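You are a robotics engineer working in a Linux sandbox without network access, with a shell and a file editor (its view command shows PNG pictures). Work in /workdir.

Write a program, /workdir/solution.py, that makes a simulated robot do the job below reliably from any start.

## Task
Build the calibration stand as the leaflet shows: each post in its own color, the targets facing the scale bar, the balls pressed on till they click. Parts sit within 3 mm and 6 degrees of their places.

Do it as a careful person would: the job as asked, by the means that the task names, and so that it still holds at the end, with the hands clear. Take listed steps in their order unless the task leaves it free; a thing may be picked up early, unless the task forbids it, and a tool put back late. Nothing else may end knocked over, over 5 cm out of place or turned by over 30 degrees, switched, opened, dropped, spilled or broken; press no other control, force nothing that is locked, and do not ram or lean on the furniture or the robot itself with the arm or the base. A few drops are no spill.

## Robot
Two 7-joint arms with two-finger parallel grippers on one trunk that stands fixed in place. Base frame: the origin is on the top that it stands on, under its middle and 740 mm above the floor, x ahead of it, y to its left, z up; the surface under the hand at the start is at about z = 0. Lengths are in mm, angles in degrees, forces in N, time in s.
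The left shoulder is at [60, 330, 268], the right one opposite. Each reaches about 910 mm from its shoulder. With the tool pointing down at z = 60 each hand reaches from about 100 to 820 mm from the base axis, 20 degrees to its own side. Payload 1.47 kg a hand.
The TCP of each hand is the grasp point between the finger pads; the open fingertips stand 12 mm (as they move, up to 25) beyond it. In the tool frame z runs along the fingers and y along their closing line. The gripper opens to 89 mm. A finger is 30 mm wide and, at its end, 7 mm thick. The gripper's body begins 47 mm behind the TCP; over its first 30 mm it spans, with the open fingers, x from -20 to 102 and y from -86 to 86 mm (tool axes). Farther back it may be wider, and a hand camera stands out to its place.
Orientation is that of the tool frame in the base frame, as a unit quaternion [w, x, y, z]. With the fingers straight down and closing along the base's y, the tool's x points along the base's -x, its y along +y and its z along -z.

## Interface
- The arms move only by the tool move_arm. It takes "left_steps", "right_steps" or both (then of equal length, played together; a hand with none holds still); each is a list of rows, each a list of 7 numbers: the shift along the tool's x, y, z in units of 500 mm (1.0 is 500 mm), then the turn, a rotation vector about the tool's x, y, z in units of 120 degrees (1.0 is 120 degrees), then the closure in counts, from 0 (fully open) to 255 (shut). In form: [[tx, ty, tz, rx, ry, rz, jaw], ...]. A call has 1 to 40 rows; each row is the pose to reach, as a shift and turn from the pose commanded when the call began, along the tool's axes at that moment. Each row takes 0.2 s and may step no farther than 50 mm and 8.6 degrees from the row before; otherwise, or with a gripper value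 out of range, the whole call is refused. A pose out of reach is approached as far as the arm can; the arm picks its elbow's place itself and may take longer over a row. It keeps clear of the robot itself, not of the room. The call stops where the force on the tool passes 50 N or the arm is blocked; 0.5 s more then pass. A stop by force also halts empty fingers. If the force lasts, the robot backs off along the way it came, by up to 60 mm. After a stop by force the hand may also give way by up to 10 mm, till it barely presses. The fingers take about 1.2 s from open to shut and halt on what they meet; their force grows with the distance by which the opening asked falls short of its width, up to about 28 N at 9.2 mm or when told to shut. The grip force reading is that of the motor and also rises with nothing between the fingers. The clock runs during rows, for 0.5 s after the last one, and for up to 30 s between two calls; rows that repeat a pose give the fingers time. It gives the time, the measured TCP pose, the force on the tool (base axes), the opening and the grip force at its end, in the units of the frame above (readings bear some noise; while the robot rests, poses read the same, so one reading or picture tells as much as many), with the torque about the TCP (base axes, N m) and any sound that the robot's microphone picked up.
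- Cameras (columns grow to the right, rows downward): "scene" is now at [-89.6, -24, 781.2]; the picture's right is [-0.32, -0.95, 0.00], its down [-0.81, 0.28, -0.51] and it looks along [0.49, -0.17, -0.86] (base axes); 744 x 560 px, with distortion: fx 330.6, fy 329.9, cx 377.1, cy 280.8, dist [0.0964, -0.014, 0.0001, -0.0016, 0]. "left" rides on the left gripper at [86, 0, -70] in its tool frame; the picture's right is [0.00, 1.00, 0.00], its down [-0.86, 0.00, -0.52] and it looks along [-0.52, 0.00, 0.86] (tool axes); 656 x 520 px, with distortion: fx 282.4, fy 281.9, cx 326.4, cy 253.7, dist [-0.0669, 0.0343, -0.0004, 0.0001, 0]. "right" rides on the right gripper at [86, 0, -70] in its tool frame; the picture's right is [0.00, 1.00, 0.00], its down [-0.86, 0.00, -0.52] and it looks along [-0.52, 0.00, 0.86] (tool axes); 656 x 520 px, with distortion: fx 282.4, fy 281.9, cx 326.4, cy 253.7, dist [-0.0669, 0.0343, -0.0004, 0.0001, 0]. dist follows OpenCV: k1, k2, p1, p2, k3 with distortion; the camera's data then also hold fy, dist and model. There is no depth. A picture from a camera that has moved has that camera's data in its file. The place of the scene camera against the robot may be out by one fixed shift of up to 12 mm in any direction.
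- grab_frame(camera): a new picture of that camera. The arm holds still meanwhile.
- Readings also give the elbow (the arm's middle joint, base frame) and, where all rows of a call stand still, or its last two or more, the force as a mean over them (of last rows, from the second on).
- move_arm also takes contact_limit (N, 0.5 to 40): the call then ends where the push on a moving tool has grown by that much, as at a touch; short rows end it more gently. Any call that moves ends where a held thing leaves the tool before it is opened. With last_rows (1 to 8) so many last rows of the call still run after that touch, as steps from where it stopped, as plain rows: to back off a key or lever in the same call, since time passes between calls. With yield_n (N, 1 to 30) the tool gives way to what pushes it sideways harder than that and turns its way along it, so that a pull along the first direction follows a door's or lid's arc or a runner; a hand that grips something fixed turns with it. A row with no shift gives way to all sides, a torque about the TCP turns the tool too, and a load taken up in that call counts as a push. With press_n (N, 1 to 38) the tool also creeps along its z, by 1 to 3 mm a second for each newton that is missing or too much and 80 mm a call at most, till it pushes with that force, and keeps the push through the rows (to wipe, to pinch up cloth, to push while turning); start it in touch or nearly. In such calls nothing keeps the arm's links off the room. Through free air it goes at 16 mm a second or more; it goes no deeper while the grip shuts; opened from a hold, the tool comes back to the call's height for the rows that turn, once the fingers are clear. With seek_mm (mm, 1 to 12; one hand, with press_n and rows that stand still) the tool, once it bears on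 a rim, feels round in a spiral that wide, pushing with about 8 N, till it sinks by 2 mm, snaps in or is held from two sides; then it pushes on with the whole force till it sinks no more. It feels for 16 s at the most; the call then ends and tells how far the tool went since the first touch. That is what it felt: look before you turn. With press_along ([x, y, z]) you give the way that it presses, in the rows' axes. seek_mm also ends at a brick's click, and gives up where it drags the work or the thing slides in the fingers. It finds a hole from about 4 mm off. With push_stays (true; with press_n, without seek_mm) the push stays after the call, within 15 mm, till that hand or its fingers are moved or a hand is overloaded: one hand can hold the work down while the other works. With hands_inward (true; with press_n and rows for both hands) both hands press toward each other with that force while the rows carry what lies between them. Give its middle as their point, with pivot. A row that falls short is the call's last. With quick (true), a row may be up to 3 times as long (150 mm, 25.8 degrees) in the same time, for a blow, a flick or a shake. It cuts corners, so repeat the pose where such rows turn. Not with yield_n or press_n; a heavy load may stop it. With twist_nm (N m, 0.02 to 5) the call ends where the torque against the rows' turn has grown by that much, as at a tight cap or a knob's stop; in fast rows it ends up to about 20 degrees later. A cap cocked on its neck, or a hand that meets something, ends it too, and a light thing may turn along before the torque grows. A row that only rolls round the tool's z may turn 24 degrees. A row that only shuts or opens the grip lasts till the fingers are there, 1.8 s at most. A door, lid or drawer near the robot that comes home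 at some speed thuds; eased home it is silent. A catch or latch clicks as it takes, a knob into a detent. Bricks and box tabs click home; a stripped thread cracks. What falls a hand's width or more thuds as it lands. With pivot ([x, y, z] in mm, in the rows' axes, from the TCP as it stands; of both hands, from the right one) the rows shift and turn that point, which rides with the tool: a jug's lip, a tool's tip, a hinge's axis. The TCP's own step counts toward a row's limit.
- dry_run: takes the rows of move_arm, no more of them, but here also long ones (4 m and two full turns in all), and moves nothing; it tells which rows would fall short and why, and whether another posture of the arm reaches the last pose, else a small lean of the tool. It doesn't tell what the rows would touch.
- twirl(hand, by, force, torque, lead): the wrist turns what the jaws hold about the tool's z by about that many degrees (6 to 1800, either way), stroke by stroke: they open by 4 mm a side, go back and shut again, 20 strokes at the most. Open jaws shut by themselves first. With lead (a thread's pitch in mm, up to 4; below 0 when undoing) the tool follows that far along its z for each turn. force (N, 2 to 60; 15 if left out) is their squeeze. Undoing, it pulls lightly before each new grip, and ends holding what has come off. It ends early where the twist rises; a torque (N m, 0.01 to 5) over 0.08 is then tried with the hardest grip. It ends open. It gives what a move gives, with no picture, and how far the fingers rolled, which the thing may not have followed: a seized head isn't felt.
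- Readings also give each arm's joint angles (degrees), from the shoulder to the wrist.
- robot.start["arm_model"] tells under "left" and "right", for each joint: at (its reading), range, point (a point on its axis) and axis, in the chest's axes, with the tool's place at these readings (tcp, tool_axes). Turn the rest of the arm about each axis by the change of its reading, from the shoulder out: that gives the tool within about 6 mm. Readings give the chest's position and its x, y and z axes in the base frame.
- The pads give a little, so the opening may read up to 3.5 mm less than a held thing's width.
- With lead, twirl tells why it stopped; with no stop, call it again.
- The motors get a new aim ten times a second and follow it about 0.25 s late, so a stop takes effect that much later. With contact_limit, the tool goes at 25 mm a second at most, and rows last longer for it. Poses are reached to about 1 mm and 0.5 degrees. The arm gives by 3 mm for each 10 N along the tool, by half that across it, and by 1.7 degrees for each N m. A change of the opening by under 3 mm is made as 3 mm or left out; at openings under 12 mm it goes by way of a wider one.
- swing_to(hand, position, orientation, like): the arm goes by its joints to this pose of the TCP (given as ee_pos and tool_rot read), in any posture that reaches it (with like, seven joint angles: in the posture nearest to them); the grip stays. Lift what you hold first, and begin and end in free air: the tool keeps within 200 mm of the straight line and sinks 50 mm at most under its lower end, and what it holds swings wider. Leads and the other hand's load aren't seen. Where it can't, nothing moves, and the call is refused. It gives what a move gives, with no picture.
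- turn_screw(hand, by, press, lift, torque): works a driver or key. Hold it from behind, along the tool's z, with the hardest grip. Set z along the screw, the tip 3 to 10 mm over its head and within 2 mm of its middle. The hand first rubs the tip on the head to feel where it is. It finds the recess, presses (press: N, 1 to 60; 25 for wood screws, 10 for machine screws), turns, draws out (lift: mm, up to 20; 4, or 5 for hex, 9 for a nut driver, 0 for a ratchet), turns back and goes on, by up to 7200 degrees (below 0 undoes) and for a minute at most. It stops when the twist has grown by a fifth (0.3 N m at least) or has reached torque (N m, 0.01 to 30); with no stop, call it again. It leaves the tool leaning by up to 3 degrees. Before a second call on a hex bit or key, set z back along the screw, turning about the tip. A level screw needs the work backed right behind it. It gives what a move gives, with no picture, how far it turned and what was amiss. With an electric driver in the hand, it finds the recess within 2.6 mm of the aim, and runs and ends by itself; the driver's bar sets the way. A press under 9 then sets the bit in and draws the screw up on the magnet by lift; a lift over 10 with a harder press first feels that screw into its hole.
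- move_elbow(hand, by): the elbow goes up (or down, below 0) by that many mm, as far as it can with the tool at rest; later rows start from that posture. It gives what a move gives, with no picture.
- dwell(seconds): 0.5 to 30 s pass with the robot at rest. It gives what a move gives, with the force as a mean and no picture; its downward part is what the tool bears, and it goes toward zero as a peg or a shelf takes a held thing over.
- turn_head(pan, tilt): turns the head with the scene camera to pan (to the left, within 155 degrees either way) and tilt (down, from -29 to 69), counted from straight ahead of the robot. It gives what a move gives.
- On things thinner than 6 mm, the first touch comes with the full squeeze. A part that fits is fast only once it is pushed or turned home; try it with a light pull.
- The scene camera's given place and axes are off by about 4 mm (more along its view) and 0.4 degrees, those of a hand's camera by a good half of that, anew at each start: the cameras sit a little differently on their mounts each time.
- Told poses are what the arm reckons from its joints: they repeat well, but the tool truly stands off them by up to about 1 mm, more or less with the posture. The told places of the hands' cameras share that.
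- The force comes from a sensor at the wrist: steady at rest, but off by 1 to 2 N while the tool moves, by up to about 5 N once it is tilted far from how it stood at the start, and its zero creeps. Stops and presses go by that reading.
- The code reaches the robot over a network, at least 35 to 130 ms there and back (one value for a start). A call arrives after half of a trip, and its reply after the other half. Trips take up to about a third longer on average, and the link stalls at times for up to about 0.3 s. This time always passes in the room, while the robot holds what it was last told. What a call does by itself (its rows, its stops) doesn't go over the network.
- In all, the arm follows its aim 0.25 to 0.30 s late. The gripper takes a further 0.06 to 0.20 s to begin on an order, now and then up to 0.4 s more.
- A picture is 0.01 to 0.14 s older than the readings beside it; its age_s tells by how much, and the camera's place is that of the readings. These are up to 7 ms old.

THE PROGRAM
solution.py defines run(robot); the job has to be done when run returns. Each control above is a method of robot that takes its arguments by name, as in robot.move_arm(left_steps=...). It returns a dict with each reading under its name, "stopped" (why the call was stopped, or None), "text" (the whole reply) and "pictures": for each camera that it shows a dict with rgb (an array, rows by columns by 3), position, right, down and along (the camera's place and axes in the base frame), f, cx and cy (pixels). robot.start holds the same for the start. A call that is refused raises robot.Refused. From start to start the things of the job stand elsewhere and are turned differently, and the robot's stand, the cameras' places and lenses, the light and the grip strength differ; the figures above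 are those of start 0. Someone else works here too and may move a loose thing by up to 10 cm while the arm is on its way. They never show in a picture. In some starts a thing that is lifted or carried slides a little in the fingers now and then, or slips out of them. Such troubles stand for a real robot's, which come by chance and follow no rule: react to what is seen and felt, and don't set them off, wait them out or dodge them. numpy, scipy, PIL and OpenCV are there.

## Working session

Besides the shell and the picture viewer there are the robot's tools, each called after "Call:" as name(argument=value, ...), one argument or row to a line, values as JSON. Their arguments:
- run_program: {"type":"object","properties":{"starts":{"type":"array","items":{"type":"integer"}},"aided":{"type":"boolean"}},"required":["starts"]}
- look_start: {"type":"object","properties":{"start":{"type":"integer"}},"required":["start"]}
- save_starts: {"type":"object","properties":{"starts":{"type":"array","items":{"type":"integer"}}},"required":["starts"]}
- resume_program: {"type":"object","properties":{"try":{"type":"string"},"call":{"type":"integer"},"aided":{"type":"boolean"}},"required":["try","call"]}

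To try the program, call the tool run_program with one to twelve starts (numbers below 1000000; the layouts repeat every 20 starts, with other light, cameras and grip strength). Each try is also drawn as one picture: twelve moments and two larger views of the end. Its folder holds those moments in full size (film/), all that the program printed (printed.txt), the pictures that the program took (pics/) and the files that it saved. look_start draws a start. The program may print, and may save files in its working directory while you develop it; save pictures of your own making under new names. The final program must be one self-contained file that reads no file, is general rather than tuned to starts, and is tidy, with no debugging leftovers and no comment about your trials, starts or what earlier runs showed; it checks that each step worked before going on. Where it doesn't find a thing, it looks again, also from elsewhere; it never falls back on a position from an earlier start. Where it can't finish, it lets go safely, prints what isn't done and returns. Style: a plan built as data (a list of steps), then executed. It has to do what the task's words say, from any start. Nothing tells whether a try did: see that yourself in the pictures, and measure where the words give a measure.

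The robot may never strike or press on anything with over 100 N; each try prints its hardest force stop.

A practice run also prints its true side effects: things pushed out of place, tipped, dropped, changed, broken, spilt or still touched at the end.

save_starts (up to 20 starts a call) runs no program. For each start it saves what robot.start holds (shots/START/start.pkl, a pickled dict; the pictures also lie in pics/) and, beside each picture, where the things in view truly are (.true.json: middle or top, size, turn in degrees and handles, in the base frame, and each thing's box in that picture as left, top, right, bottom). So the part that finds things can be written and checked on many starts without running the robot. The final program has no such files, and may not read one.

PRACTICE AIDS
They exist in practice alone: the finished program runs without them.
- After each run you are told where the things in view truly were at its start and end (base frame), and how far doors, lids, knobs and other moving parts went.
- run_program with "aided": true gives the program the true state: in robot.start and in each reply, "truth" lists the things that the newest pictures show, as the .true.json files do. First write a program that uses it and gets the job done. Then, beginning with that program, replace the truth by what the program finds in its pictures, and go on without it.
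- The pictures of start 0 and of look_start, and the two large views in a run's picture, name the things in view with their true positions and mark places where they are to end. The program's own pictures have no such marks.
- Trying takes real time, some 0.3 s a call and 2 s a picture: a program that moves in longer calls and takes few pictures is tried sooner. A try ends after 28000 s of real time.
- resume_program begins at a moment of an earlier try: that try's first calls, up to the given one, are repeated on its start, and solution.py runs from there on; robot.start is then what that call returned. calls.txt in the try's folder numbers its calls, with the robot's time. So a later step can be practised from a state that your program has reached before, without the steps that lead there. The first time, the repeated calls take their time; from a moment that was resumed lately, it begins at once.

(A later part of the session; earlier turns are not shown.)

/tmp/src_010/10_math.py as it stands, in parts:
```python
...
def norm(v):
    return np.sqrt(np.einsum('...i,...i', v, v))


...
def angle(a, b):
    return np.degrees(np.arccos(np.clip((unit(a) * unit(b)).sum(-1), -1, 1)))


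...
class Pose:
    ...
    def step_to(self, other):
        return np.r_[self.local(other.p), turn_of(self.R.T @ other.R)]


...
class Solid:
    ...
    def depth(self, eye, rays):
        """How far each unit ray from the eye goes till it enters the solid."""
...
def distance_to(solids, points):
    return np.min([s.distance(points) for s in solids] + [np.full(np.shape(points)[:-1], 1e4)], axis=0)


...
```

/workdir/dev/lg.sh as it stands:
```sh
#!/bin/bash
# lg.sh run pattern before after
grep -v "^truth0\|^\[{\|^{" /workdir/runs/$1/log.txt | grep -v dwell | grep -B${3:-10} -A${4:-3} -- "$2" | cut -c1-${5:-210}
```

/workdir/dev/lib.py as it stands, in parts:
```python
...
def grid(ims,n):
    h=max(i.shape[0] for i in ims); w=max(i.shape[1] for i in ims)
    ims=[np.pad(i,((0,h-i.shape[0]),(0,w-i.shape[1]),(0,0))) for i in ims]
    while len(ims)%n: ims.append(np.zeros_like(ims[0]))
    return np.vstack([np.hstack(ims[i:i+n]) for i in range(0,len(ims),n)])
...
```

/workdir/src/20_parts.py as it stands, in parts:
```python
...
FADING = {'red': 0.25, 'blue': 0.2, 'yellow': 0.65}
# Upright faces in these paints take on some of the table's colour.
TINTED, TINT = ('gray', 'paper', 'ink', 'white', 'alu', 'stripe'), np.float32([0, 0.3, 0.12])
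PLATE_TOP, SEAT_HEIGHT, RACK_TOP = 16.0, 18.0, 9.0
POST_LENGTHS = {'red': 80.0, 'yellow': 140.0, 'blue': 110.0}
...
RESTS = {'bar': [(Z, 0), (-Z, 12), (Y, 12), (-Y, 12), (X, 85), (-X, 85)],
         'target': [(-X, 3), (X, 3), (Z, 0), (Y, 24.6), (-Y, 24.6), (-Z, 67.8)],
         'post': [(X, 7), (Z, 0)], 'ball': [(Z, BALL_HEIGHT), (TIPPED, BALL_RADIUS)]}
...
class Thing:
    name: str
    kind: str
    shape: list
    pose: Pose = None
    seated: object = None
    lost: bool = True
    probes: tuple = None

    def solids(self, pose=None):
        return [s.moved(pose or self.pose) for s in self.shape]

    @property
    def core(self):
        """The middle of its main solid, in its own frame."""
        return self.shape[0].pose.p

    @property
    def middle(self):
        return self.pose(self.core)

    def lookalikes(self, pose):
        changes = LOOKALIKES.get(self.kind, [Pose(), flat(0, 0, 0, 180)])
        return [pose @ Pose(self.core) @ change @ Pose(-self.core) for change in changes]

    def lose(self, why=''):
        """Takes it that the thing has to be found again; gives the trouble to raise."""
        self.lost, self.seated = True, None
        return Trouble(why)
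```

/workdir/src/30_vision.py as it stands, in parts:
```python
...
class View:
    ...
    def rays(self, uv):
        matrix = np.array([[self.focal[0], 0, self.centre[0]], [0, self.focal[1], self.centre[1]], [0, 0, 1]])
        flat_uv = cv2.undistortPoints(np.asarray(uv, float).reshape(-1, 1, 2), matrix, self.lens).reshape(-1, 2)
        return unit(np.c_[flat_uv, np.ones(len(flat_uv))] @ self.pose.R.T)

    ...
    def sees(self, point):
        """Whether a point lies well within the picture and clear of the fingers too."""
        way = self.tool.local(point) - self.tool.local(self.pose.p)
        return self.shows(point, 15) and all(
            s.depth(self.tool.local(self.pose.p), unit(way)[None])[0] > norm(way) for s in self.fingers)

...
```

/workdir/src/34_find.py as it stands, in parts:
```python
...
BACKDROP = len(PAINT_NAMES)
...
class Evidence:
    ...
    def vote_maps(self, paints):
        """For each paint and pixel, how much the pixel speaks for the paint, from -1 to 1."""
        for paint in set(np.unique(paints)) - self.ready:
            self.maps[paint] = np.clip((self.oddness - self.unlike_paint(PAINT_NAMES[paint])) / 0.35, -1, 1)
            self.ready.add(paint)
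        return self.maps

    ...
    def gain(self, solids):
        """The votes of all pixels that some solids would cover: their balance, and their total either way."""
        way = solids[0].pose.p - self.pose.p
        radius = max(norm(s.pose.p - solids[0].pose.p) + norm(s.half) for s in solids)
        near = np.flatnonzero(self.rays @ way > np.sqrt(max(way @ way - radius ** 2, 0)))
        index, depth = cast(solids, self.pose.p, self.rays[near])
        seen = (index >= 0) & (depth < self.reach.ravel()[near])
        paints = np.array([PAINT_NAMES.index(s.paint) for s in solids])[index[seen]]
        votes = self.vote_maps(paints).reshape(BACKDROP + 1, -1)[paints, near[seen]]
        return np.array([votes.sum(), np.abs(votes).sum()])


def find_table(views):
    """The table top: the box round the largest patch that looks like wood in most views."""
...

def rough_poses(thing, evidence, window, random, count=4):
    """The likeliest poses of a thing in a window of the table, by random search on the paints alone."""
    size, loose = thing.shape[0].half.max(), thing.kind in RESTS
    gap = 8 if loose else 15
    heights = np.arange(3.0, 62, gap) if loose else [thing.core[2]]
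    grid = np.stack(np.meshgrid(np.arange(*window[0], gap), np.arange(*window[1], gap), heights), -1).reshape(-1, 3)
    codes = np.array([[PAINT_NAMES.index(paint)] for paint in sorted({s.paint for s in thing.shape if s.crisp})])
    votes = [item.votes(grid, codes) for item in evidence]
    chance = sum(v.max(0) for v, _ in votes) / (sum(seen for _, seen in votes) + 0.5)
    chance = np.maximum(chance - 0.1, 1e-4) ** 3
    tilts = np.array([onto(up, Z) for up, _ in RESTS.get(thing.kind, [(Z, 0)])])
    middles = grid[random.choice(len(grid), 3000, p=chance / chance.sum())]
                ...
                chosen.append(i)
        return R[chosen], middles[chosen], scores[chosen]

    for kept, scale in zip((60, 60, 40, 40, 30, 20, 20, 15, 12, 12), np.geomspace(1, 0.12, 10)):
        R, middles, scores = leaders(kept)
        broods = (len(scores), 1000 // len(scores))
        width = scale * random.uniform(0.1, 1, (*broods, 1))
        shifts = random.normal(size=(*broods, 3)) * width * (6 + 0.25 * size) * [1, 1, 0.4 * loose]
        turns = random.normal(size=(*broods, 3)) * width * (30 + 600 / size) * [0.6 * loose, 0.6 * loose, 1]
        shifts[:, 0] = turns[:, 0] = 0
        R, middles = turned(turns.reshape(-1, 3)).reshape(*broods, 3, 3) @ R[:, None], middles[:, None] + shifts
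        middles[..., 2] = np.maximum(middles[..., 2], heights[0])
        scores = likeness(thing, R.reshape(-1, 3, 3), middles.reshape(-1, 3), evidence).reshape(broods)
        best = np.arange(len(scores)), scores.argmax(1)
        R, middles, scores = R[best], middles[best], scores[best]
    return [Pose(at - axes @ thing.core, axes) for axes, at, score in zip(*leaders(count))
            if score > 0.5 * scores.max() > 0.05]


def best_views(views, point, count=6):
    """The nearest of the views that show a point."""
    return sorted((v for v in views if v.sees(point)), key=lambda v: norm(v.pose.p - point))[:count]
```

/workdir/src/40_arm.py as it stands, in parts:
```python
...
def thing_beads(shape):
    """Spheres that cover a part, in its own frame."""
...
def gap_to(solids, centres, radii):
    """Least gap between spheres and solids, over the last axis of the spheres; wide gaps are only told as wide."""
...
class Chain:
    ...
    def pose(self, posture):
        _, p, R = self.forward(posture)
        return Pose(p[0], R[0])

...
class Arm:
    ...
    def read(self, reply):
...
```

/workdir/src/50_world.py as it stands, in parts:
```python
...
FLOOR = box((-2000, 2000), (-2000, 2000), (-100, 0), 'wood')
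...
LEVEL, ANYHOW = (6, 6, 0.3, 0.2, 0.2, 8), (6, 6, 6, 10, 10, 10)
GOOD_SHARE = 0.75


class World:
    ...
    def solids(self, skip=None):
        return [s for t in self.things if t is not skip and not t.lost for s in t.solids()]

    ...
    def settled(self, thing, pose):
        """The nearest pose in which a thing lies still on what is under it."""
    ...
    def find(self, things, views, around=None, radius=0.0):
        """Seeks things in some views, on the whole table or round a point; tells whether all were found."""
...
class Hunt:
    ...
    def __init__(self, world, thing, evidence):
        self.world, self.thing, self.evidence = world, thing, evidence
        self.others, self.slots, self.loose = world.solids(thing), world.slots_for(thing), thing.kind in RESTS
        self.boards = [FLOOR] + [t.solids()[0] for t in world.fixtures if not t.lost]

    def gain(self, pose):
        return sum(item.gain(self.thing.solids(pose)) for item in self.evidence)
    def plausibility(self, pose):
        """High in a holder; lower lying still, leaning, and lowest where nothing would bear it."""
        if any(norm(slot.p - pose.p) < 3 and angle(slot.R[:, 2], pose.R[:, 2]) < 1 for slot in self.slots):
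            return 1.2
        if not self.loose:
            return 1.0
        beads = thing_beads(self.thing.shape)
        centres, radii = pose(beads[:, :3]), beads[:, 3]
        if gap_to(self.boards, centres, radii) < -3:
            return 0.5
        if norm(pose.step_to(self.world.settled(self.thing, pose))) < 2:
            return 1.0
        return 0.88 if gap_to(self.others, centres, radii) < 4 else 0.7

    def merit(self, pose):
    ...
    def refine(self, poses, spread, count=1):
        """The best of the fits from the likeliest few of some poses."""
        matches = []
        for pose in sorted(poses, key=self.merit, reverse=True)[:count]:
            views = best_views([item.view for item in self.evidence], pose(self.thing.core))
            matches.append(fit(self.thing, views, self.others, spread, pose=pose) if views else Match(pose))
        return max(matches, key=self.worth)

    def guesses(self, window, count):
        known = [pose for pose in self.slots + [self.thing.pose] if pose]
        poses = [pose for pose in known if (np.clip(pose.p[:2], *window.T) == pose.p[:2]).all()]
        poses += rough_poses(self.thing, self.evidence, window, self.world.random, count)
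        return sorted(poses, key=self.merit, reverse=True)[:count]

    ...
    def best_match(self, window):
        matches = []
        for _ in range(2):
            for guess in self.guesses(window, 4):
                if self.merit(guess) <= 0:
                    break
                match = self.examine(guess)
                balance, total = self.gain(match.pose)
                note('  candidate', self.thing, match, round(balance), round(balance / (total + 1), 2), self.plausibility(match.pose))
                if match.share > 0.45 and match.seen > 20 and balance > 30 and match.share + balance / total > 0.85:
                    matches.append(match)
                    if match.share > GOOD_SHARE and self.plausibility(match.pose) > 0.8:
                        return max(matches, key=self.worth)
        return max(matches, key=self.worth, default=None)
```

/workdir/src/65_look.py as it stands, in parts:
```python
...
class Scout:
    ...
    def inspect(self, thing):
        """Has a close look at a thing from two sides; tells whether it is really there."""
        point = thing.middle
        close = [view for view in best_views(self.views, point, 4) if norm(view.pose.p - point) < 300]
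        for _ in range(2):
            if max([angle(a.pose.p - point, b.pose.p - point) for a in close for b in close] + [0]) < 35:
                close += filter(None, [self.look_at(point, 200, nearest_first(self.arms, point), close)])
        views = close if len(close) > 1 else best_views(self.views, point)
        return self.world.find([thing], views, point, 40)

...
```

```bash
cd /workdir && grep -n "yellow post\|^insert\|^seek\|^press\|^carry\|TROUBLE" runs/011_start33/log.txt | cut -c1-200 | tail -48; tail -30 runs/011_start33/printed.txt | cut -c1-200; ls runs/011_start33 | grep -v view
```

```text
131:  candidate yellow post [330.5 294.8   9. ] z[-0.  0.  1.] yaw-0.1 seen 389 share 0.98 2220 0.84 1.2 
132:found yellow post [330.5 294.8   9. ] z[-0.  0.  1.] yaw-0.1 seen 389 share 0.98 
144:carry scale bar on its pins right [ 335.  -312.3   26.7] z[-0. -0. -1.] yaw-6.8 [226.8  99.8  45. ] z[ 0.  0. -1.] yaw89.9 3.0 
169:insert [-0.32  0.05 -0.25] [-0.8 -0.9  2.5] 
174:carry target in the right slot, facing the bar left [262.2 314.8  69. ] z[-0.21 -0.   -0.98] yaw-179.6 [268.9  53.1  78.5] z[-0.21  0.   -0.98] yaw-179.8 3.5 
200:insert [ 0.23  0.13 -0.61] [-0.1 -0.2  0.9] 
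205:carry target in the left slot, facing the bar left [262.3 394.9  69.5] z[-0.21  0.   -0.98] yaw179.8 [268.5 147.1  78.6] z[-0.21  0.   -0.98] yaw180.0 2.9 
231:insert [ 0.48 -0.46 10.42] [-0.1  0.1  0.5] 
233:seek [ 1.28  1.74 -0.48] [-0.4 -0.6  0.4] 
238:carry yellow post in its socket left [330.3 294.8 128. ] z[ 0. -0. -1.] yaw-165.0 [314.6  99.5 137.1] z[-0.  0. -1.] yaw-119.9 0.4 
243:sight yellow post #175 [330.1 294.5   9. ] z[-0.  0.  1.] yaw-0.4 seen 136 share 1.00   moved [-0.4 -0.2  0. ] [-0.1 -0.  -0.2]
248:sight yellow post #180 [329.7 294.6   9.1] z[-0. -0.  1.] yaw-0.3 seen 117 share 0.97   moved [-0.3 -0.1  0. ] [0.2 0.1 0. ]
255:sight yellow post #186 [315.3 100.9  90.6] z[-0.01 -0.01  1.  ] yaw44.7 seen 144 share 1.00   moved [0.1 0.4 0.2] [ 0.7 -0.2  0. ]
259:sight yellow post #188 [315.2  99.4  48.1] z[-0.01 -0.    1.  ] yaw45.2 seen 119 share 0.93   moved [-0.2 -0.1  0. ] [-0.2 -0.2 -0. ]
261:insert [ 0.31 -0.44  0.11] [-1.3  0.8  3.8] 
265:sight yellow post #192 [314.8  98.1  18.7] z[-0.    0.01  1.  ] yaw45.2 seen 92 share 0.92   moved [-0.5 -0.9  0.7] [-0.4 -0.   0. ]
266:carry blue post in its socket left [330.6 414.6  98. ] z[ 0. -0. -1.] yaw-120.0 [310.2  14.3 106.9] z[ 0.  0. -1.] yaw-105.0 0.4 
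294:insert [ 0.67 -0.36  0.3 ] [-1.1  1.1  4.3] 
299:carry red post in its socket left [330.4 354.6  69. ] z[-0.01  0.   -1.  ] yaw-90.0 [310.1 184.4  77.2] z[ 0.  0. -1.] yaw-60.0 0.9 
320:insert [ 0.36  0.21 19.89] [-0.6  0.1  0.1] 
322:seek [-0.04 -1.59  0.89] [-0.1  1.6  1.5] 
327:carry ball pressed on the red post left [422.9 160.5  40. ] z[-0.  0. -1.] yaw-90.0 [310.2 184.6 128.1] z[ 0.  0. -1.] yaw18.7 0.4 
333:TROUBLE the ball is not where it was 
347:carry ball pressed on the red post left [214.4 -64.6  40. ] z[-0.  0. -1.] yaw75.0 [310.2 184.6 128.1] z[ 0.  0. -1.] yaw44.5 0.3 
376:insert [ 1.34 -0.16  0.92] [-0.3  0.8  1.6] 
378:press [ 7.96 -1.99 -1.98] [-4.3  2.3 25.6] True 
387:carry ball pressed on the blue post right [148.6 -73.   39.9] z[-0.  0. -1.] yaw15.0 [308.7  14.  157.9] z[ 0.  0. -1.] yaw23.5 1.4 
413:insert [1.2  1.69 1.38] [-0.1 -1.   1.2] 
415:press [ 5.9   7.01 -1.63] [-2.  -2.4 25.1] True 
424:carry ball pressed on the yellow post right [453.6  77.3  37.8] z[ 0.28 -0.5  -0.82] yaw119.7 [324.5 113.2 187.3] z[-0.42 -0.38 -0.82] yaw-108.4 15.0 
442:sight yellow post #329 [313.9  98.6  18.6] z[-0.    0.01  1.  ] yaw45.2 seen 0 share 0.00   moved [0. 0. 0.] [-0. -0. -0.]
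447:sight yellow post #331 [314.   98.3  18.6] z[-0.    0.01  1.  ] yaw45.2 seen 0 share 0.00   moved [0. 0. 0.] [-0.  0.  0.]
449:insert [ 0.99  0.49 11.79] [-0.5 -0.2  0.5] 
451:seek [ 0.69  1.49 11.69] [-0.5 -0.4  8.2] 
456:sight yellow post #335 [314.2  99.1  18.6] z[-0.    0.01  1.  ] yaw45.2 seen 0 share 0.00   moved [0. 0. 0.] [-0. -0. -0.]
461:sight yellow post #337 [314.2  99.   18.6] z[-0.    0.01  1.  ] yaw45.2 seen 0 share 0.00   moved [0. 0. 0.] [0. 0. 0.]
463:insert [ 0.23  0.89 11.4 ] [-0.5 -0.4  0.6] 
465:seek [-0.17  0.19 11.2 ] [-0.5 -0.4  8.4] 
470:sight yellow post #341 [314.2  98.4  18.6] z[-0.    0.01  1.  ] yaw45.3 seen 0 share 0.00   moved [0. 0. 0.] [0. 0. 0.]
475:sight yellow post #343 [314.1  99.1  18.7] z[-0.    0.01  1.  ] yaw45.2 seen 0 share 0.00   moved [0. 0. 0.] [-0. -0.  0.]
477:insert [ 0.16  0.12 11.4 ] [-0.4 -0.2  0.9] 
479:seek [ 0.06  0.92 11.3 ] [-0.4 -0.6  7.6] 
481:TROUBLE the ball won't go in 
503:carry ball pressed on the yellow post left [500.4 313.   39.9] z[ 0.    0.01 -1.  ] yaw-0.0 [314.3 100.1 188. ] z[ 0.  0. -1.] yaw46.3 0.4 
521:sight yellow post #383 [313.8  98.7  18.8] z[0.01 0.01 1.  ] yaw45.2 seen 75 share 0.99   moved [0.6 0.4 0. ] [-0.1  0.4 -0. ]
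526:sight yellow post #385 [314.1  99.1  18.9] z[0.01 0.01 1.  ] yaw45.2 seen 94 share 0.96   moved [0.3 0.3 0. ] [-0.1  0.1 -0. ]
528:insert [ 1.17 -1.03  0.77] [-0.3  0.1  1.6] 
530:press [ 6.68 -4.41 -2.53] [ 0.1 -0.3 24.4] True 
Going back over it: the ball is not where it was.
Going back over it: the ball won't go in.
The stand is built and checked.
calls.txt
film
film.png
finds.pkl
log.txt
pics
printed.txt
solution.py
```

```bash
cd /workdir && for r in runs/009_* runs/010_* runs/011_start{25,33,34,39}; do echo $r; awk '/^carry/{c=$0} /^sight (red|blue|yellow) post/{s=$0} /^insert/{ if (c ~ /ball/) {match(s,/seen [0-9]+ share [0-9.]+/); printf "  %s %s | %s | %s\n", substr(c,27,6), substr(s,RSTART,RLENGTH), substr($0,8,22), substr(s,index(s,"z["),22)}}' $r/log.txt; done 2>/dev/null | cut -c1-120
```

```text
runs/009_start20
  red po seen 43 share 0.98 | [0.79 1.08 1.63] [-0.6 | z[-0.   -0.01  1.  ] y
  blue p seen 65 share 0.86 | [0.94 0.83 1.29] [0.8  | z[-0.01  0.02  1.  ] y
  yellow seen 76 share 0.93 | [0.53 0.64 1.04] [0.7  | z[-0. -0.  1.] yaw90.2
runs/009_start24
  red po seen 49 share 0.98 | [1.33 1.02 1.18] [0.   | z[-0. -0.  1.] yaw-165
  blue p seen 76 share 0.93 | [1.35 1.4  0.93] [-0.2 | z[0.01 0.03 1.  ] yaw-
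  yellow seen 133 share 0.98 | [1.52 0.04 1.36] [0.4  | z[0.02 0.01 1.  ] yaw4
runs/009_start27
runs/009_start32
  red po seen 42 share 1.00 | [0.37 1.52 0.93] [ 0.5 | z[-0. -0.  1.] yaw-150
  blue p seen 78 share 0.94 | [-0.09 -1.11  0.68] [- | z[-0. -0.  1.] yaw-59.
  yellow seen 0 share 0.00 | [ 0.6  -0.04  1.  ] [0 | z[-0.   -0.01  1.  ] y
runs/010_start21
  red po seen 47 share 0.85 | [ 1.86 -0.71  1.36] [0 | z[-0.01 -0.03  1.  ] y
  blue p seen 75 share 0.79 | [1.31 0.97 1.12] [-0.4 | z[0.   0.02 1.  ] yaw7
  yellow seen 90 share 0.97 | [0.77 0.45 0.83] [0.   | z[ 0.01 -0.    1.  ] y
runs/010_start22
  red po seen 42 share 0.98 | [ 0.51 -0.12  0.86] [- | z[-0.  0.  1.] yaw-0.1
  blue p seen 74 share 0.66 | [0.3  0.6  1.33] [-0.2 | z[0.02 0.   1.  ] yaw-
  yellow seen 107 share 0.93 | [1.65 1.54 0.95] [0.   | z[0. 0. 1.] yaw-90.0 s
runs/010_start23
  red po seen 52 share 0.98 | [0.64 0.93 0.54] [-0.4 | z[-0.    0.01  1.  ] y
  blue p seen 65 share 1.00 | [1.25 0.25 1.34] [-0.7 | z[0.   0.01 1.  ] yaw-
  yellow seen 29 share 0.90 | [ 1.22 -0.9   1.15] [  | z[-0.01  0.    1.  ] y
runs/010_start25
runs/010_start26
  red po seen 46 share 1.00 | [ 0.6  -0.3   0.76] [- | z[-0.01 -0.    1.  ] y
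  blue p seen 75 share 0.67 | [0.89 0.73 1.11] [-0.8 | z[0.02 0.01 1.  ] yaw1
  yellow seen 91 share 1.00 | [0.71 0.92 1.24] [-0.9 | z[0.02 0.   1.  ] yaw-
runs/010_start27
  red po seen 46 share 0.93 | [ 0.29 -0.06  1.5 ] [- | z[-0.01 -0.01  1.  ] y
  blue p seen 80 share 0.90 | [0.53 0.82 0.94] [0.2  | z[-0.02  0.02  1.  ] y
  yellow seen 98 share 0.97 | [0.55 0.22 1.13] [-0.1 | z[-0.01  0.01  1.  ] y
runs/010_start28
  red po seen 44 share 0.98 | [ 1.42 -0.53  0.87] [- | z[ 0. -0.  1.] yaw-165
  blue p seen 72 share 0.79 | [1.2  1.38 0.91] [0.2  | z[0.   0.01 1.  ] yaw-
  yellow seen 107 share 0.98 | [1.24 1.25 0.89] [-0.4 | z[0.01 0.01 1.  ] yaw9
runs/010_start29
  red po seen 47 share 0.96 | [ 0.14 -0.94  1.49] [  | z[-0.01 -0.01  1.  ] y
  blue p seen 73 share 0.95 | [1.04 0.74 0.36] [0.2  | z[-0.  0.  1.] yaw-89.
  yellow seen 96 share 0.98 | [0.67 1.5  0.58] [ 0.1 | z[-0.01 -0.    1.  ] y
runs/011_start25
  red po seen 44 share 1.00 | [0.49 1.02 0.87] [0.3  | z[-0.  0.  1.] yaw-90.
  blue p seen 75 share 0.80 | [1.44 0.51 0.91] [0.3  | z[0.02 0.02 1.  ] yaw-
  yellow seen 101 share 0.97 | [0.4  0.32 1.31] [0.5  | z[0.01 0.   1.  ] yaw7
runs/011_start33
  red po seen 40 share 0.97 | [ 1.34 -0.16  0.92] [- | z[0.01 0.   1.  ] yaw3
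  blue p seen 76 share 0.64 | [1.2  1.69 1.38] [-0.1 | z[0.01 0.02 1.  ] yaw1
  yellow seen 0 share 0.00 | [ 0.99  0.49 11.79] [- | z[-0.    0.01  1.  ] y
  yellow seen 0 share 0.00 | [ 0.23  0.89 11.4 ] [- | z[-0.    0.01  1.  ] y
  yellow seen 0 share 0.00 | [ 0.16  0.12 11.4 ] [- | z[-0.    0.01  1.  ] y
  yellow seen 94 share 0.96 | [ 1.17 -1.03  0.77] [- | z[0.01 0.01 1.  ] yaw4
runs/011_start34
  red po seen 41 share 1.00 | [0.56 1.04 0.74] [ 0.2 | z[-0.   -0.01  1.  ] y
  blue p seen 54 share 0.94 | [0.85 1.33 1.39] [-0.5 | z[0.01 0.01 1.  ] yaw-
  yellow seen 121 share 1.00 | [0.44 0.16 1.81] [-0.4 | z[0. 0. 1.] yaw164.8 s
runs/011_start39
  red po seen 45 share 0.82 | [ 0.08 -1.01  1.41] [0 | z[ 0.01 -0.02  1.  ] y
  blue p seen 83 share 0.95 | [0.91 1.28 1.08] [0.3  | z[0.01 0.02 1.  ] yaw-
  yellow seen 105 share 0.92 | [0.87 0.69 1.09] [ 0.3 | z[0.   0.01 1.  ] yaw-
```

```bash
cd /workdir && dev/lg.sh 011_start37 "REFUSED" 5 12 150; echo -----; dev/lg.sh 010_start23 "REFUSED" 3 5 150;  echo -----; dev/lg.sh 010_start29 "REFUSED" 3 5 150; echo ----; sed -n 115,150p runs/011_start31/log.txt | grep -v dwell | cut -c1-170; grep -n "swing" runs/011_start37/calls.txt | sed -n 20,26p | cut -c1-300
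```

```text
 [91] t259 move_ l {'contact_limit': 8} [218.7, -282.0, 31.1] F [0.1, 0.2, 0.0] op 34.4   
 [92] t261 move_ l  [218.7, -281.9, 31.1] F [0.2, 1.0, 1.6] op 23.9   
 [93] picture left 
sight scale bar #93 [ 222.6 -299.6    0.1] z[-0.02 -0.    1.  ] yaw100.8 seen 533 share 0.95   moved [0.1 0.  0.3] [ 0.   0.2 -0.3]
 [94] t265 move_ l  [211.8, -256.1, 90.5] F [-0.1, 0.2, -1.3] op 23.9   
REFUSED swing_to it found no way there; nothing moved 
 [96] t268 swing l  [252.5, -263.1, 157.9] F [0.2, 0.4, -1.3] op 23.9 off3  
 [97] t269 swing l  [297.7, -251.6, 225.9] F [-0.1, 0.2, -1.4] op 23.9 off3  
 [98] t270 swing l  [347.1, -220.5, 291.3] F [-0.3, 0.2, -1.6] op 23.9 off3  
 [99] t271 swing l  [396.1, -169.4, 353.3] F [0.3, 0.2, -1.5] op 23.9 off7  
 [100] t273 swing l  [438.9, -100.6, 407.0] F [0.1, 0.1, -1.3] op 23.9 off10  
 [101] t275 swing l  [472.9, -15.2, 453.2] F [0.1, 0.3, -1.1] op 23.9 off1  
 [102] t276 swing l  [493.9, 82.3, 490.5] F [-0.1, 0.2, -1.3] op 23.9 off2  
 [103] t278 swing l  [456.6, 25.8, 427.7] F [0.2, 0.5, -1.2] op 23.9 off5  
 [104] t280 swing l  [410.1, -15.1, 362.9] F [0.2, 0.3, -1.0] op 23.9 off9  
 [105] t281 swing l  [356.1, -41.8, 296.7] F [0.0, -0.2, -0.7] op 23.9 off5  
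 [106] t282 swing l  [296.5, -50.7, 231.7] F [0.3, 0.1, -0.9] op 23.9 off0  
 [107] t283 swing l  [235.4, -42.6, 171.9] F [-0.2, 0.3, -1.0] op 23.9 off4  
-----
 [296] t535 move_ l  [229.9, 619.6, 400.0] F [0.1, -0.1, -0.2] op 53.6   
 [297] t538 swing r  [229.5, -620.4, 400.3] F [-0.2, -0.4, -0.3] op 54.0 off1  
 [299] t542 swing l  [380.7, 196.7, 254.4] F [1.5, -1.4, 0.0] op 53.6 off7  
REFUSED swing_to it found no way there; nothing moved 
 [301] t543 swing l  [195.2, -51.4, 290.8] F [2.2, -3.3, -0.4] op 53.6 off0  
 [302] t546 swing l  [171.3, -383.3, 104.3] F [0.6, -0.9, -0.2] op 53.6 off1  
 [304] picture left 
sight ball #304 [ 166.5 -385.9   28.8] z[-0.  0.  1.] yaw77.5 seen 74 share 1.00   moved [-1.2  0.2 -0.1] [ 0.  0. -0.]
 [306] t549 move_ l {'contact_limit': 12} [170.4, -384.0, 84.2] F [0.6, -1.0, 0.3] op 53.6   
-----
 [96] picture left 
sight scale bar #96 [  94.2 -158.4    0.1] z[ 0.   -0.01  1.  ] yaw-80.0 seen 498 share 1.00   moved [-0.1  0.1  0.2] [ 0.3  0.1 -0.2]
 [97] t210 move_ l  [95.9, -164.7, 94.1] F [0.4, -0.4, -1.7] op 24.0   
REFUSED swing_to it found no way there; nothing moved 
 [99] t212 swing l  [123.0, -129.2, 143.8] F [0.4, -0.4, -1.7] op 24.0 off3  
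 [100] t213 swing l  [121.7, -93.4, 195.6] F [0.4, -0.1, -1.3] op 24.0 off1  
 [101] t214 swing l  [99.9, -60.6, 254.6] F [0.4, -0.5, -0.9] op 24.0 off1  
 [102] t216 swing l  [124.9, -28.4, 204.4] F [0.3, -0.1, -1.3] op 24.0 off1  
 [103] t217 swing l  [151.1, 10.1, 157.4] F [0.3, -0.2, -1.2] op 24.0 off1  
----
 [85] picture left 
find 9 target [79, 85] [259.9  215.02  51.24] 40 
  candidate target [259.3 215.6   7.4] z[ 0.   -0.01  1.  ] yaw-0.4 seen 207 share 0.92 579 0.94 1.2 
found target [259.3 215.6   7.4] z[ 0.   -0.01  1.  ] yaw-0.4 seen 207 share 0.92 
 [86] t204 swing l  [290.2, 242.7, 221.3] F [-0.2, 0.1, 0.2] op 88.8 off1  
 [88] picture left 
 [89] t210 swing l  [290.7, 347.1, 221.2] F [-0.1, 0.1, 0.2] op 88.8 off0  
 [91] picture left 
find 10 target [88, 91] [259.9  294.71  51.38] 40 
  candidate target [260.1 295.3   8.5] z[ 0. -0.  1.] yaw0.4 seen 136 share 0.79 366 0.95 1.2 
found target [260.1 295.3   8.5] z[ 0. -0.  1.] yaw0.4 seen 136 share 0.79 
carry scale bar on its pins left [ 108.7 -194.2   30.8] z[ 0.38 -0.15 -0.91] yaw157.8 [226.3 -18.5  48.4] z[ 0.    0.41 -0.91] yaw-89.9 7.2 
 [92] t242 move_ l  [290.7, 346.9, 221.2] F [-0.2, 0.0, 0.5] op 40.0   
 [93] t246 swing l  [294.1, 86.2, 217.8] F [-0.1, -0.1, 0.8] op 40.0 off1  
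REFUSED swing_to it found no way there; nothing moved 
 [95] t250 swing l  [186.3, -8.0, 187.8] F [-0.1, 0.3, 0.3] op 40.0 off1  
 [96] t252 swing l  [108.2, -194.1, 95.5] F [-0.7, 0.2, -0.2] op 40.0 off2  
 [98] picture left 
sight scale bar #98 [ 124.7 -200.7   -0.2] z[-0. -0.  1.] yaw157.9 seen 466 share 0.98   moved [-0.9  0.3  0.1] [0. 0. 0.]
 [100] t257 move_ l {'contact_limit': 12} [107.8, -193.7, 76.2] F [-0.1, 0.2, 0.3] op 40.0   
 [101] t260 move_ l {'contact_limit': 8} [107.0, -193.7, 30.3] F [-0.1, 0.1, 0.4] op 40.0   
 [102] t262 move_ l  [107.1, -193.7, 30.3] F [-0.2, 0.1, 0.3] op 0.0   
TROUBLE the fingers missed the scale bar 
 [103] t264 move_ l  [107.0, -193.7, 30.3] F [-0.1, 0.2, 0.4] op 10.0   
 [104] t268 move_ l {'contact_limit': 15} [95.3, -188.8, 94.3] F [0.1, 0.1, 0.1] op 10.0   
REFUSED swing_to it found no way there; nothing moved 
 [106] t274 swing l  [303.6, 86.8, 256.9] F [0.2, 0.3, -0.1] op 10.0 off3  
 [107] t277 swing l  [230.1, 620.1, 400.5] F [0.0, 0.1, 0.3] op 10.0 off2  
 [109] t281 swing r  [204.8, -199.4, 213.7] F [0.1, -0.1, 0.0] op 88.8 off1  
 [111] picture right 
 [112] t285 swing r  [56.1, -160.7, 213.5] F [0.2, 0.0, 0.1] op 88.8 off2  
 [114] picture right 
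leads scale bar [111, 114] (array([  78., -284.,   11.]), 75) (array([  50., -266.,   17.]), 41) (array([  72., -273.,   10.]), 21) 
 [115] t292 swing r  [100.6, -244.1, 117.0] F [0.2, -0.4, 0.4] op 88.8 off7  
 [117] picture right 
 [118] t296 swing r  [77.2, -238.8, 117.2] F [0.2, -0.3, 0.3] op 88.8 off7  
51:51 94.7 s swing_to
54:54 100.2 s swing_to
57:57 104.8 s swing_to
60:60 138.6 s swing_to
61:61 141.0 s swing_to
63:63 144.7 s swing_to
66:66 150.3 s swing_to
```

```bash
cd /workdir && sed -n 150,420p runs/011_start31/log.txt | grep -v "dwell\|candidate\|picture" | cut -c1-165 | awk 'NR<=12 || NR>=105'
```

```text
 [118] t296 swing r  [77.2, -238.8, 117.2] F [0.2, -0.3, 0.3] op 88.8 off7  
find 11 scale bar [117, 120] [  78.17 -283.67   10.91] 40 
 [121] t306 swing r  [230.2, -620.2, 400.1] F [0.1, -0.3, 0.1] op 88.8 off1  
 [123] t311 swing l  [329.9, 430.1, 400.3] F [0.1, 0.3, 0.3] op 10.0 off3  
 [125] t314 move_ l  [330.0, 430.3, 400.2] F [0.1, 0.4, 0.3] op 88.8   
 [127] t318 swing l  [330.9, 131.6, 400.1] F [0.1, 0.1, 0.1] op 88.8 off1  
 [130] t324 swing l  [429.7, 150.3, 419.9] F [0.1, 0.1, 0.3] op 88.8 off1  
 [133] t329 swing l  [430.7, 478.8, 420.1] F [-0.1, 0.0, 0.3] op 88.8 off1  
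 [136] t333 swing l  [231.5, 619.7, 400.2] F [0.0, 0.1, 0.2] op 88.8 off2  
 [138] t337 swing r  [329.8, -429.6, 399.6] F [0.3, -0.3, 0.1] op 88.8 off3  
 [141] t341 swing r  [330.3, -130.7, 400.0] F [0.0, -0.3, 0.1] op 88.8 off1  
 [144] t349 swing r  [429.8, -150.1, 419.7] F [-0.2, -0.3, 0.2] op 88.8 off3  
 [275] t795 move_ r  [70.4, -241.9, 116.0] F [0.4, 0.2, 0.4] op 21.9   
 [276] t798 swing r  [99.5, -201.2, 76.1] F [0.0, 0.4, 0.4] op 21.9 off2  
sight scale bar #278 [ -16.4 -240.5  -24.2] z[ 0.55  0.4  -0.73] yaw178.5 seen 50 share 0.50   moved [-1.4  9.6 -0. ] [-0.   0.  -8.1]
TROUBLE the scale bar is not where it was 
 [279] t802 move_ r  [99.4, -201.2, 76.2] F [0.0, 0.2, 0.7] op 32.1   
 [280] t805 move_ r {'contact_limit': 15} [123.0, -188.7, 135.4] F [0.3, 0.0, 0.5] op 32.1   
 [281] t809 swing r  [-29.8, -220.1, 365.4] F [0.1, 0.0, 0.3] op 32.1 off5  
 [282] t810 swing r  [-52.3, -179.3, 213.9] F [0.1, 0.1, 0.5] op 32.1 off1  
 [284] t814 move_ r  [-52.3, -179.3, 214.2] F [0.1, 0.1, 0.4] op 88.3   
 [286] t816 swing r  [-80.4, -288.0, 213.7] F [0.1, 0.4, 0.7] op 88.3 off2  
leads scale bar [285, 288] (array([  55., -253.,    3.]), 70) (array([  55., -257.,   10.]), 64) 
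 [289] t822 swing r  [77.0, -214.3, 109.6] F [0.1, 0.2, 0.7] op 88.3 off1  
 [292] t825 swing r  [77.1, -213.8, 144.0] F [-0.2, 0.1, 0.2] op 88.3 off0  
 [293] t827 swing r  [31.7, -215.4, 109.6] F [0.0, 0.3, 0.4] op 88.3 off2  
find 21 scale bar [291, 295] [  54.91 -253.32    3.17] 40 
found scale bar [  40.2 -246.8  -45.2] z[-0.52  0.79  0.32] yaw142.1 seen 127 share 0.46 
shove scale bar right [  78.6 -237.2   58.5] z[-0.   -0.26 -0.97] yaw90.0 [  28.6 -237.2   58.5] z[-0.   -0.26 -0.97] yaw90.0  
 [296] t841 move_ r  [31.8, -215.4, 109.6] F [0.1, 0.2, 0.4] op 0.0   
 [297] t846 swing r  [-326.4, -117.9, 401.7] F [0.5, 0.2, 0.2] op 0.0 off3  
 [298] t848 swing r  [-20.8, -211.5, 771.8] F [0.4, 0.1, 0.2] op 0.0 off5  
REFUSED swing_to it found no way there; nothing moved 
 [300] t851 swing r  [19.7, -49.2, 420.7] F [0.1, 0.3, 0.4] op 0.0 off1  
REFUSED swing_to it found no way there; nothing moved 
TROUBLE the right arm has no clear way 
shove scale bar right [  78.6 -232.7   55.7] z[-0.   -0.5  -0.87] yaw90.0 [  28.6 -232.7   55.7] z[-0.   -0.5  -0.87] yaw90.0  
 [302] t862 swing r  [122.6, -38.5, 746.6] F [0.4, 0.2, -0.1] op 0.0 off31  
 [303] t869 swing r  [-89.7, -117.5, 631.2] F [0.5, 0.2, 0.3] op 0.0 off241  
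REFUSED swing_to it found no way there; nothing moved 
 [305] t872 swing r  [-90.1, -117.8, 666.0] F [0.6, 0.1, 0.4] op 0.0 off2  
REFUSED swing_to it found no way there; nothing moved 
TROUBLE the right arm has no clear way 
TROUBLE there is no way to take the scale bar 
 [307] t906 swing r  [157.0, -241.5, 907.2] F [0.8, 0.1, 0.6] op 0.0 off3  
 [308] t910 swing r  [-32.9, -834.6, 614.2] F [0.4, 0.3, 0.5] op 0.0 off5  
 [309] t915 swing r  [413.3, -388.8, 694.6] F [0.7, 0.3, 0.5] op 0.0 off96  
 [310] t919 swing r  [193.5, -56.3, 462.7] F [0.1, 0.3, 0.6] op 0.0 off1  
 [311] t921 swing r  [76.2, -173.7, 214.2] F [0.3, 0.1, 0.8] op 0.0 off2  
 [313] t925 move_ r  [76.5, -172.9, 213.8] F [0.3, 0.1, 0.6] op 88.8   
 [315] t927 swing r  [-32.8, -202.7, 213.8] F [0.4, 0.2, 0.4] op 88.8 off2  
leads scale bar [314, 317] (array([  37., -242.,  -43.]), 38) (array([  40., -247.,   12.]), 24) (array([  52., -259.,   10.]), 22) 
find 22 scale bar [314, 317] [  37.07 -242.08  -43.3 ] 40 
found scale bar [  38.7 -222.2    1.3] z[-0.39 -0.57 -0.72] yaw-58.1 seen 60 share 0.63 
shove scale bar right [  14.2 -245.2   30.1] z[ 0.43 -0.25 -0.87] yaw150.0 [  39.2 -201.9   30.1] z[ 0.43 -0.25 -0.87] yaw150.0  
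 [318] t945 move_ r  [-32.7, -202.5, 213.8] F [0.3, 0.2, 0.4] op 0.0   
REFUSED swing_to it found no way there; nothing moved 
REFUSED swing_to it found no way there; nothing moved 
REFUSED swing_to it found no way there; nothing moved 
TROUBLE the right arm has no clear way 
 [322] t948 move_ r  [-32.7, -202.5, 213.8] F [0.3, 0.3, 0.4] op 10.0   
 [323] t952 move_ r {'contact_limit': 15} [-39.9, -198.9, 278.5] F [0.1, 0.1, 0.3] op 10.0   
shove scale bar right [  23.6 -247.7   30.1] z[-0.25 -0.43 -0.87] yaw60.0 [  48.6 -204.4   30.1] z[-0.25 -0.43 -0.87] yaw60.0  
 [324] t958 move_ r  [-39.9, -198.9, 278.4] F [0.2, 0.1, 0.2] op 0.0   
REFUSED swing_to it found no way there; nothing moved 
REFUSED swing_to it found no way there; nothing moved 
REFUSED swing_to it found no way there; nothing moved 
TROUBLE the right arm has no clear way 
 [328] t962 move_ r  [-39.9, -198.9, 278.4] F [0.2, 0.1, 0.3] op 10.0   
 [329] t965 move_ r {'contact_limit': 15} [-47.0, -195.0, 342.8] F [0.1, 0.2, 0.3] op 10.0   
shove scale bar right [  18.8 -242.8   28.9] z[ 0.09 -0.24 -0.97] yaw110.0 [  65.8 -225.7   28.9] z[ 0.09 -0.24 -0.97] yaw110.0  
 [330] t976 move_ r  [-47.0, -195.0, 342.7] F [0.1, 0.0, 0.3] op 0.0   
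 [331] t979 swing r  [25.6, -134.7, 702.2] F [0.2, 0.2, 0.5] op 0.0 off0  
 [332] t981 swing r  [451.9, -239.4, 920.9] F [1.2, 0.3, 0.2] op 0.0 off1  
 [333] t984 swing r  [275.7, -617.5, 768.3] F [0.5, 0.5, 0.8] op 0.0 off3  
 [334] t987 swing r  [-215.2, -617.8, 600.6] F [0.6, 0.0, 0.4] op 0.0 off3  
 [335] t991 swing r  [-219.6, -255.4, 256.8] F [0.2, -0.1, 0.4] op 0.0 off7  
REFUSED swing_to it found no way there; nothing moved 
REFUSED swing_to it found no way there; nothing moved 
TROUBLE the right arm has no clear way 
 [338] t993 swing r  [-303.5, -224.5, 559.3] F [-0.3, -0.1, 0.5] op 0.0 off3  
 [339] t996 swing r  [-255.3, -761.0, 433.3] F [0.1, -0.2, 0.4] op 0.0 off3  
 [340] t998 swing r  [229.3, -771.7, 327.5] F [0.1, 0.4, 0.4] op 0.0 off0  
 [341] t1000 swing r  [229.5, -620.2, 400.0] F [0.3, -0.1, 0.4] op 0.0 off1  
END real 1974 cpu 377 sim 1001.1 calls 342 
```

```bash
cd /workdir && rm -rf /tmp/src_011 && cp -r src /tmp/src_011 && python3 - <<'EOF'
import re
def sub(f,a,b,n=1):
    s=open('src/'+f).read(); assert s.count(a)>=1,(f,a); assert n!=1 or s.count(a)==1,(f,a,s.count(a)); open('src/'+f,'w').write(s.replace(a,b))
# steep metal faces
sub('34_find.py',"""        votes = self.vote_maps(paints).reshape(BACKDROP + 1, -1)[paints, near[seen]]
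        return""","""        votes = self.vote_maps(paints).reshape(BACKDROP + 1, -1)[paints, near[seen]]
        if solids[0].paint in MIRRORING:
            steep = distance_to(solids, self.pose.p + self.rays[near[seen]] * depth[seen, None] + Z) < 0.5
            votes = np.where(steep, np.maximum(votes, -0.1), votes)
        return""")
sub('20_parts.py',"""# Upright faces in these paints take on some of the table's colour.
TINTED, TINT = ('gray', 'paper', 'ink', 'white', 'alu', 'stripe'), np.float32([0, 0.3, 0.12])
""","""# Upright faces in these paints take on some of the table's colour; bare metal may mirror it outright.
TINTED, TINT = ('gray', 'paper', 'ink', 'white', 'alu', 'stripe'), np.float32([0, 0.3, 0.12])
MIRRORING = ('alu',)
""")
# rough search: level or leaning, never in the table
sub('34_find.py','''def rough_poses(thing, evidence, window, random, count=4):
    """The likeliest poses of a thing in a window of the table, by random search on the paints alone."""
    size, loose = thing.shape[0].half.max(), thing.kind in RESTS
''','''def rough_poses(thing, evidence, window, random, count, lean):
    """The likeliest poses of a thing in a window of the table, by random search on the paints alone.

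    lean tells how freely the thing may tilt; with 0 it stays level.
    """
    size, loose, beads = thing.shape[0].half.max(), thing.kind in RESTS, thing_beads(thing.shape)
''')
sub('34_find.py',"[0.6 * loose, 0.6 * loose, 1]","[lean, lean, 1]")
sub('34_find.py',"""        middles[..., 2] = np.maximum(middles[..., 2], heights[0])
""","""        if loose:
            lowest = (R[..., 2, :] @ (beads[:, :3] - thing.core).T - beads[:, 3]).min(-1)
            middles[..., 2] = np.maximum(middles[..., 2], -lowest - 1)
""")
sub('50_world.py',"""        poses += rough_poses(self.thing, self.evidence, window, self.world.random, count)
""","""        for lean in (0, 0.6) if self.loose else (0,):
            poses += rough_poses(self.thing, self.evidence, window, self.world.random, count, lean)
""")
sub('50_world.py','''        """High in a holder; lower lying still, leaning, and lowest where nothing would bear it."""
        if any(norm(slot.p - pose.p) < 3 and angle(slot.R[:, 2], pose.R[:, 2]) < 1 for slot in self.slots):
            return 1.2
        if not self.loose:
            return 1.0
        beads = thing_beads(self.thing.shape)
        centres, radii = pose(beads[:, :3]), beads[:, 3]
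        if gap_to(self.boards, centres, radii) < -3:
            return 0.5
        if norm(pose.step_to(self.world.settled(self.thing, pose))) < 2:
            return 1.0
        return 0.88 if gap_to(self.others, centres, radii) < 4 else 0.7
''','''        """High in a holder; lower lying still, then leaning, and lowest sunk into something or high in the air."""
        if any(norm(slot.p - pose.p) < 3 and angle(slot.R[:, 2], pose.R[:, 2]) < 1 for slot in self.slots):
            return 1.2
        if not self.loose:
            return 1.0
        centres, radii = pose(self.beads[:, :3]), self.beads[:, 3]
        sunk, height = -gap_to(self.boards, centres, radii), (centres[:, 2] - radii).min()
        if sunk > 6 or height > 50 and all(norm(slot.p - pose.p) > 25 for slot in self.slots):
            return IMPOSSIBLE
        if sunk > 3:
            return 0.5
        if norm(pose.step_to(self.world.settled(self.thing, pose))) < 2:
            return 1.0
        return 0.88 if gap_to(self.others, centres, radii) < 4 else 0.7
''')
sub('50_world.py',"""        self.boards = [FLOOR] + [t.solids()[0] for t in world.fixtures if not t.lost]
""","""        self.boards = [FLOOR] + [t.solids()[0] for t in world.fixtures if not t.lost]
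        self.beads = thing_beads(thing.shape)
""")
sub('50_world.py',"GOOD_SHARE = 0.75\n","GOOD_SHARE, IMPOSSIBLE = 0.75, 0.3\n")
sub('50_world.py',"""                if match.share > 0.45 and match.seen > 20 and balance > 30 and match.share + balance / total > 0.85:
""","""                if (match.share > 0.45 and match.seen > 20 and balance > 30 and match.share + balance / total > 0.85
                        and self.plausibility(match.pose) > IMPOSSIBLE):
""")
sub('65_look.py',"return self.world.find([thing], views, point, 40)","return self.world.find([thing], views, point, max(40, 0.7 * thing.shape[0].half.max()))")
EOF
export OMP_NUM_THREADS=1 OPENBLAS_NUM_THREADS=1
(python3 dev/refind.py 011_start31 11; cp v/a.png v/b.png) | cut -c1-170; grep -n "^find" runs/011_start37/log.txt | tail -n +12 | cut -c1-120; grep -n "^find" runs/011_start31/log.txt | tail -n +12 | cut -c1-120
```

```text
was [None]
  candidate scale bar [  78.2 -283.7    0. ] z[ 0. -0.  1.] yaw130.0 seen 0 share 0.00 983 0.67 1.0
  candidate scale bar [  55.7 -262.4   80.8] z[-0.2  -0.87 -0.46] yaw-63.4 seen 0 share 0.00 419 0.66 0.7
  candidate scale bar [  76.5 -285.5    0. ] z[0. 0. 1.] yaw-51.6 seen 0 share 0.00 918 0.64 1.0
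  candidate scale bar [  78.2 -283.7    0. ] z[ 0. -0.  1.] yaw130.0 seen 0 share 0.00 983 0.67 1.0
  candidate scale bar [  63.  -290.3    0. ] z[0. 0. 1.] yaw-67.9 seen 0 share 0.00 768 0.55 1.0
  candidate scale bar [  41.6 -256.9   85. ] z[ 0.58 -0.82  0.  ] yaw92.8 seen 363 share 0.35 143 0.92 1.0
164:find 11 scale bar [120, 123] [192.99  21.63  32.17] 40 
194:find 12 scale bar [147, 150] [316.01 491.82   7.54] 40 
221:find 13 scale bar [171, 174] [329.11 488.49  14.74] 40 
249:find 14 scale bar [199, 202] [317.88 694.21  23.05] 40 
252:find 15 scale bar [199, 205] [485.38 681.41  37.12] 40 
275:find 16 scale bar [234, 237] [ 628.41 -197.45   23.68] 40 
276:find 17 scale bar [237, 234] [ 605.79 -133.91   35.07] 40 
302:find 18 scale bar [270, 274] [597.86 141.9   50.89] 40 
340:find 19 scale bar [288, 285, 308] [ 647.48 -117.34   64.83] 40 
354:find 20 scale bar [317, 321] [ 678.11 -181.86   37.98] 40 
382:find 21 scale bar [355, 360] [621.22  91.37  43.93] 40 
383:find 22 scale bar [360, 355] [648.29   8.91  59.56] 40 
409:find 23 scale bar [392, 395] [ -94.18 -115.02   55.74] 40 
410:find 24 scale bar [392, 395] [-134.28 -197.62   23.74] 40 
440:find 25 scale bar [407, 404, 427] [ 648.1  -115.52   59.71] 40 
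478:find 26 scale bar [468, 471] [-128.19 -656.34   39.92] 40 
505:find 27 scale bar [504, 509] [614.9  105.88  51.95] 40 
506:find 28 scale bar [509, 504] [628.09  63.31  61.65] 40 
531:find 29 scale bar [541, 544] [  3.07 706.77  14.48] 40 
562:find 30 scale bar [582, 585] [-123.17 -644.75   38.6 ] 40 
590:find 31 scale bar [618, 623] [604.16 134.19  53.74] 40 
591:find 32 scale bar [623, 618] [618.03  91.46  44.62] 40 
617:find 33 scale bar [655, 658] [350.1  707.79  14.96] 40 
622:find 34 scale bar [661, 664] [137.67 704.92  15.48] 40 
654:find 35 scale bar [703, 707] [590.63 165.58  41.77] 40 
676:find 36 scale bar [703, 707, 738] [612.17 114.38  55.1 ] 40 
677:find 37 scale bar [738, 670, 707, 716, 713, 727] [665.66 -49.22  61.26] 40 
738:find 38 scale bar [806, 811] [607.67 128.81  36.62] 40 
778:find 39 scale bar [824, 828] [597.04 132.37  57.3 ] 40 
783:find 40 scale bar [857, 860] [ -96.63 -619.64   64.62] 40 
811:find 41 scale bar [824, 894, 899] [620.23  91.93  48.59] 40 
812:find 42 scale bar [828, 824, 894, 899] [593.78 162.15  56.63] 40 
837:find 43 scale bar [930, 934] [693.95 696.02  25.75] 40 
867:find 44 scale bar [940, 945] [597.04 132.37  57.3 ] 40 
873:find 45 scale bar [975, 978] [-135.35 -665.63   27.86] 40 
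897:find 46 scale bar [940, 945, 1011] [607.66 133.46  48.96] 40 
898:find 47 scale bar [1011, 940, 945, 989, 986, 951] [637.67  34.15  61.77] 40 
152:find 11 scale bar [117, 120] [  78.17 -283.67   10.91] 40 
177:find 12 scale bar [120, 117, 114] [  39.53 -243.31    4.7 ] 40 
201:find 13 scale bar [165, 168] [  77.67 -278.25   12.82] 40 
227:find 14 scale bar [184, 187] [  42.93 -251.61   13.14] 40 
254:find 15 scale bar [206, 209] [  76.05 -282.14    4.23] 40 
261:find 16 scale bar [209, 206, 212] [  28.33 -225.87   -4.91] 40 
286:find 17 scale bar [209, 212, 206] [  28.33 -225.87   -4.91] 40 
293:find 18 scale bar [244, 247] [  72.3 -286.8   15.2] 40 
310:find 19 scale bar [258, 261] [  65.61 -270.69    7.75] 40 
327:find 20 scale bar [271, 274] [  70.99 -286.82    9.43] 40 
353:find 21 scale bar [291, 295] [  54.91 -253.32    3.17] 40 
382:find 22 scale bar [314, 317] [  37.07 -242.08  -43.3 ] 40 
```

```bash
cd /workdir && python3 - <<'EOF'
def sub(f,a,b,n=1):
    s=open('src/'+f).read(); assert s.count(a)>=1,(f,a); assert n!=1 or s.count(a)==1,(f,a,s.count(a)); open('src/'+f,'w').write(s.replace(a,b))
sub('34_find.py','''def best_views(views, point, count=6):
    """The nearest of the views that show a point."""
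    return sorted((v for v in views if v.sees(point)), key=lambda v: norm(v.pose.p - point))[:count]''',
'''def best_views(views, points, count=6):
    """The nearest of the views that show a point, or else one of several."""
    points = np.atleast_2d(points)
    showing = [v for v in views if v.sees(points[0])] or [v for v in views if any(map(v.sees, points))]
    return sorted(showing, key=lambda v: norm(v.pose.p - points[0]))[:count]''')
sub('20_parts.py','''    def lookalikes(self, pose):
        changes''','''    @property
    def landmarks(self):
        """Its middle, and a point toward either end, in its own frame."""
        half = self.shape[0].half
        return self.core + np.outer((0, -0.75, 0.75), half * EYE[half.argmax()])

    def lookalikes(self, pose):
        changes''')
sub('50_world.py',"views = best_views([item.view for item in self.evidence], pose(self.thing.core))","views = best_views([item.view for item in self.evidence], pose(self.thing.landmarks))")
EOF
export OMP_NUM_THREADS=1 OPENBLAS_NUM_THREADS=1
(python3 dev/refind.py 011_start31 11; cp v/a.png v/b.png) | cut -c1-170; for k in 13 15 18 19; do python3 dev/refind.py 011_start31 $k | tail -1 | cut -c1-170; done; python3 dev/refind.py 011_start37 12 | cut -c1-170;python3 dev/refind.py 011_start37 13 | cut -c1-170; python3 -c "
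import cv2,sys
exec(open('dev/lib.py').read())
cv2.imwrite('v/c.png',grid([cv2.imread('v/b.png'),cv2.imread('v/a.png')],1))"
```

```text
was [None]
  candidate scale bar [  75.4 -284.    -0.4] z[-0. -0.  1.] yaw127.4 seen 193 share 0.88 1248 0.88 1.0
found scale bar [  75.4 -284.    -0.4] z[-0. -0.  1.] yaw127.4 seen 193 share 0.88
found scale bar [  75.4 -284.1   -0.3] z[-0. -0.  1.] yaw-52.6 seen 265 share 0.80
found scale bar [  75.4 -284.1   -0.3] z[-0. -0.  1.] yaw-52.6 seen 200 share 0.88
found scale bar [  75.2 -284.    -0.4] z[-0. -0.  1.] yaw-52.6 seen 233 share 0.76
found scale bar [  75.5 -284.6   -1.2] z[-0.02 -0.02  1.  ] yaw127.5 seen 163 share 0.97
was ['[315.6 492.   11.9] z[-0.  0. -1.] yaw-40.2']
  candidate scale bar [315.6 492.   11.9] z[-0.  0. -1.] yaw139.8 seen 356 share 0.87 3348 0.97 1.0
found scale bar [315.6 492.   11.9] z[-0.  0. -1.] yaw139.8 seen 356 share 0.87
was ['[323.  492.8  11.9] z[-0. -0. -1.] yaw-47.9']
  candidate scale bar [323.  492.8  11.9] z[-0. -0. -1.] yaw-48.0 seen 378 share 0.79 2608 0.95 1.0
found scale bar [323.  492.8  11.9] z[-0. -0. -1.] yaw-48.0 seen 378 share 0.79
```

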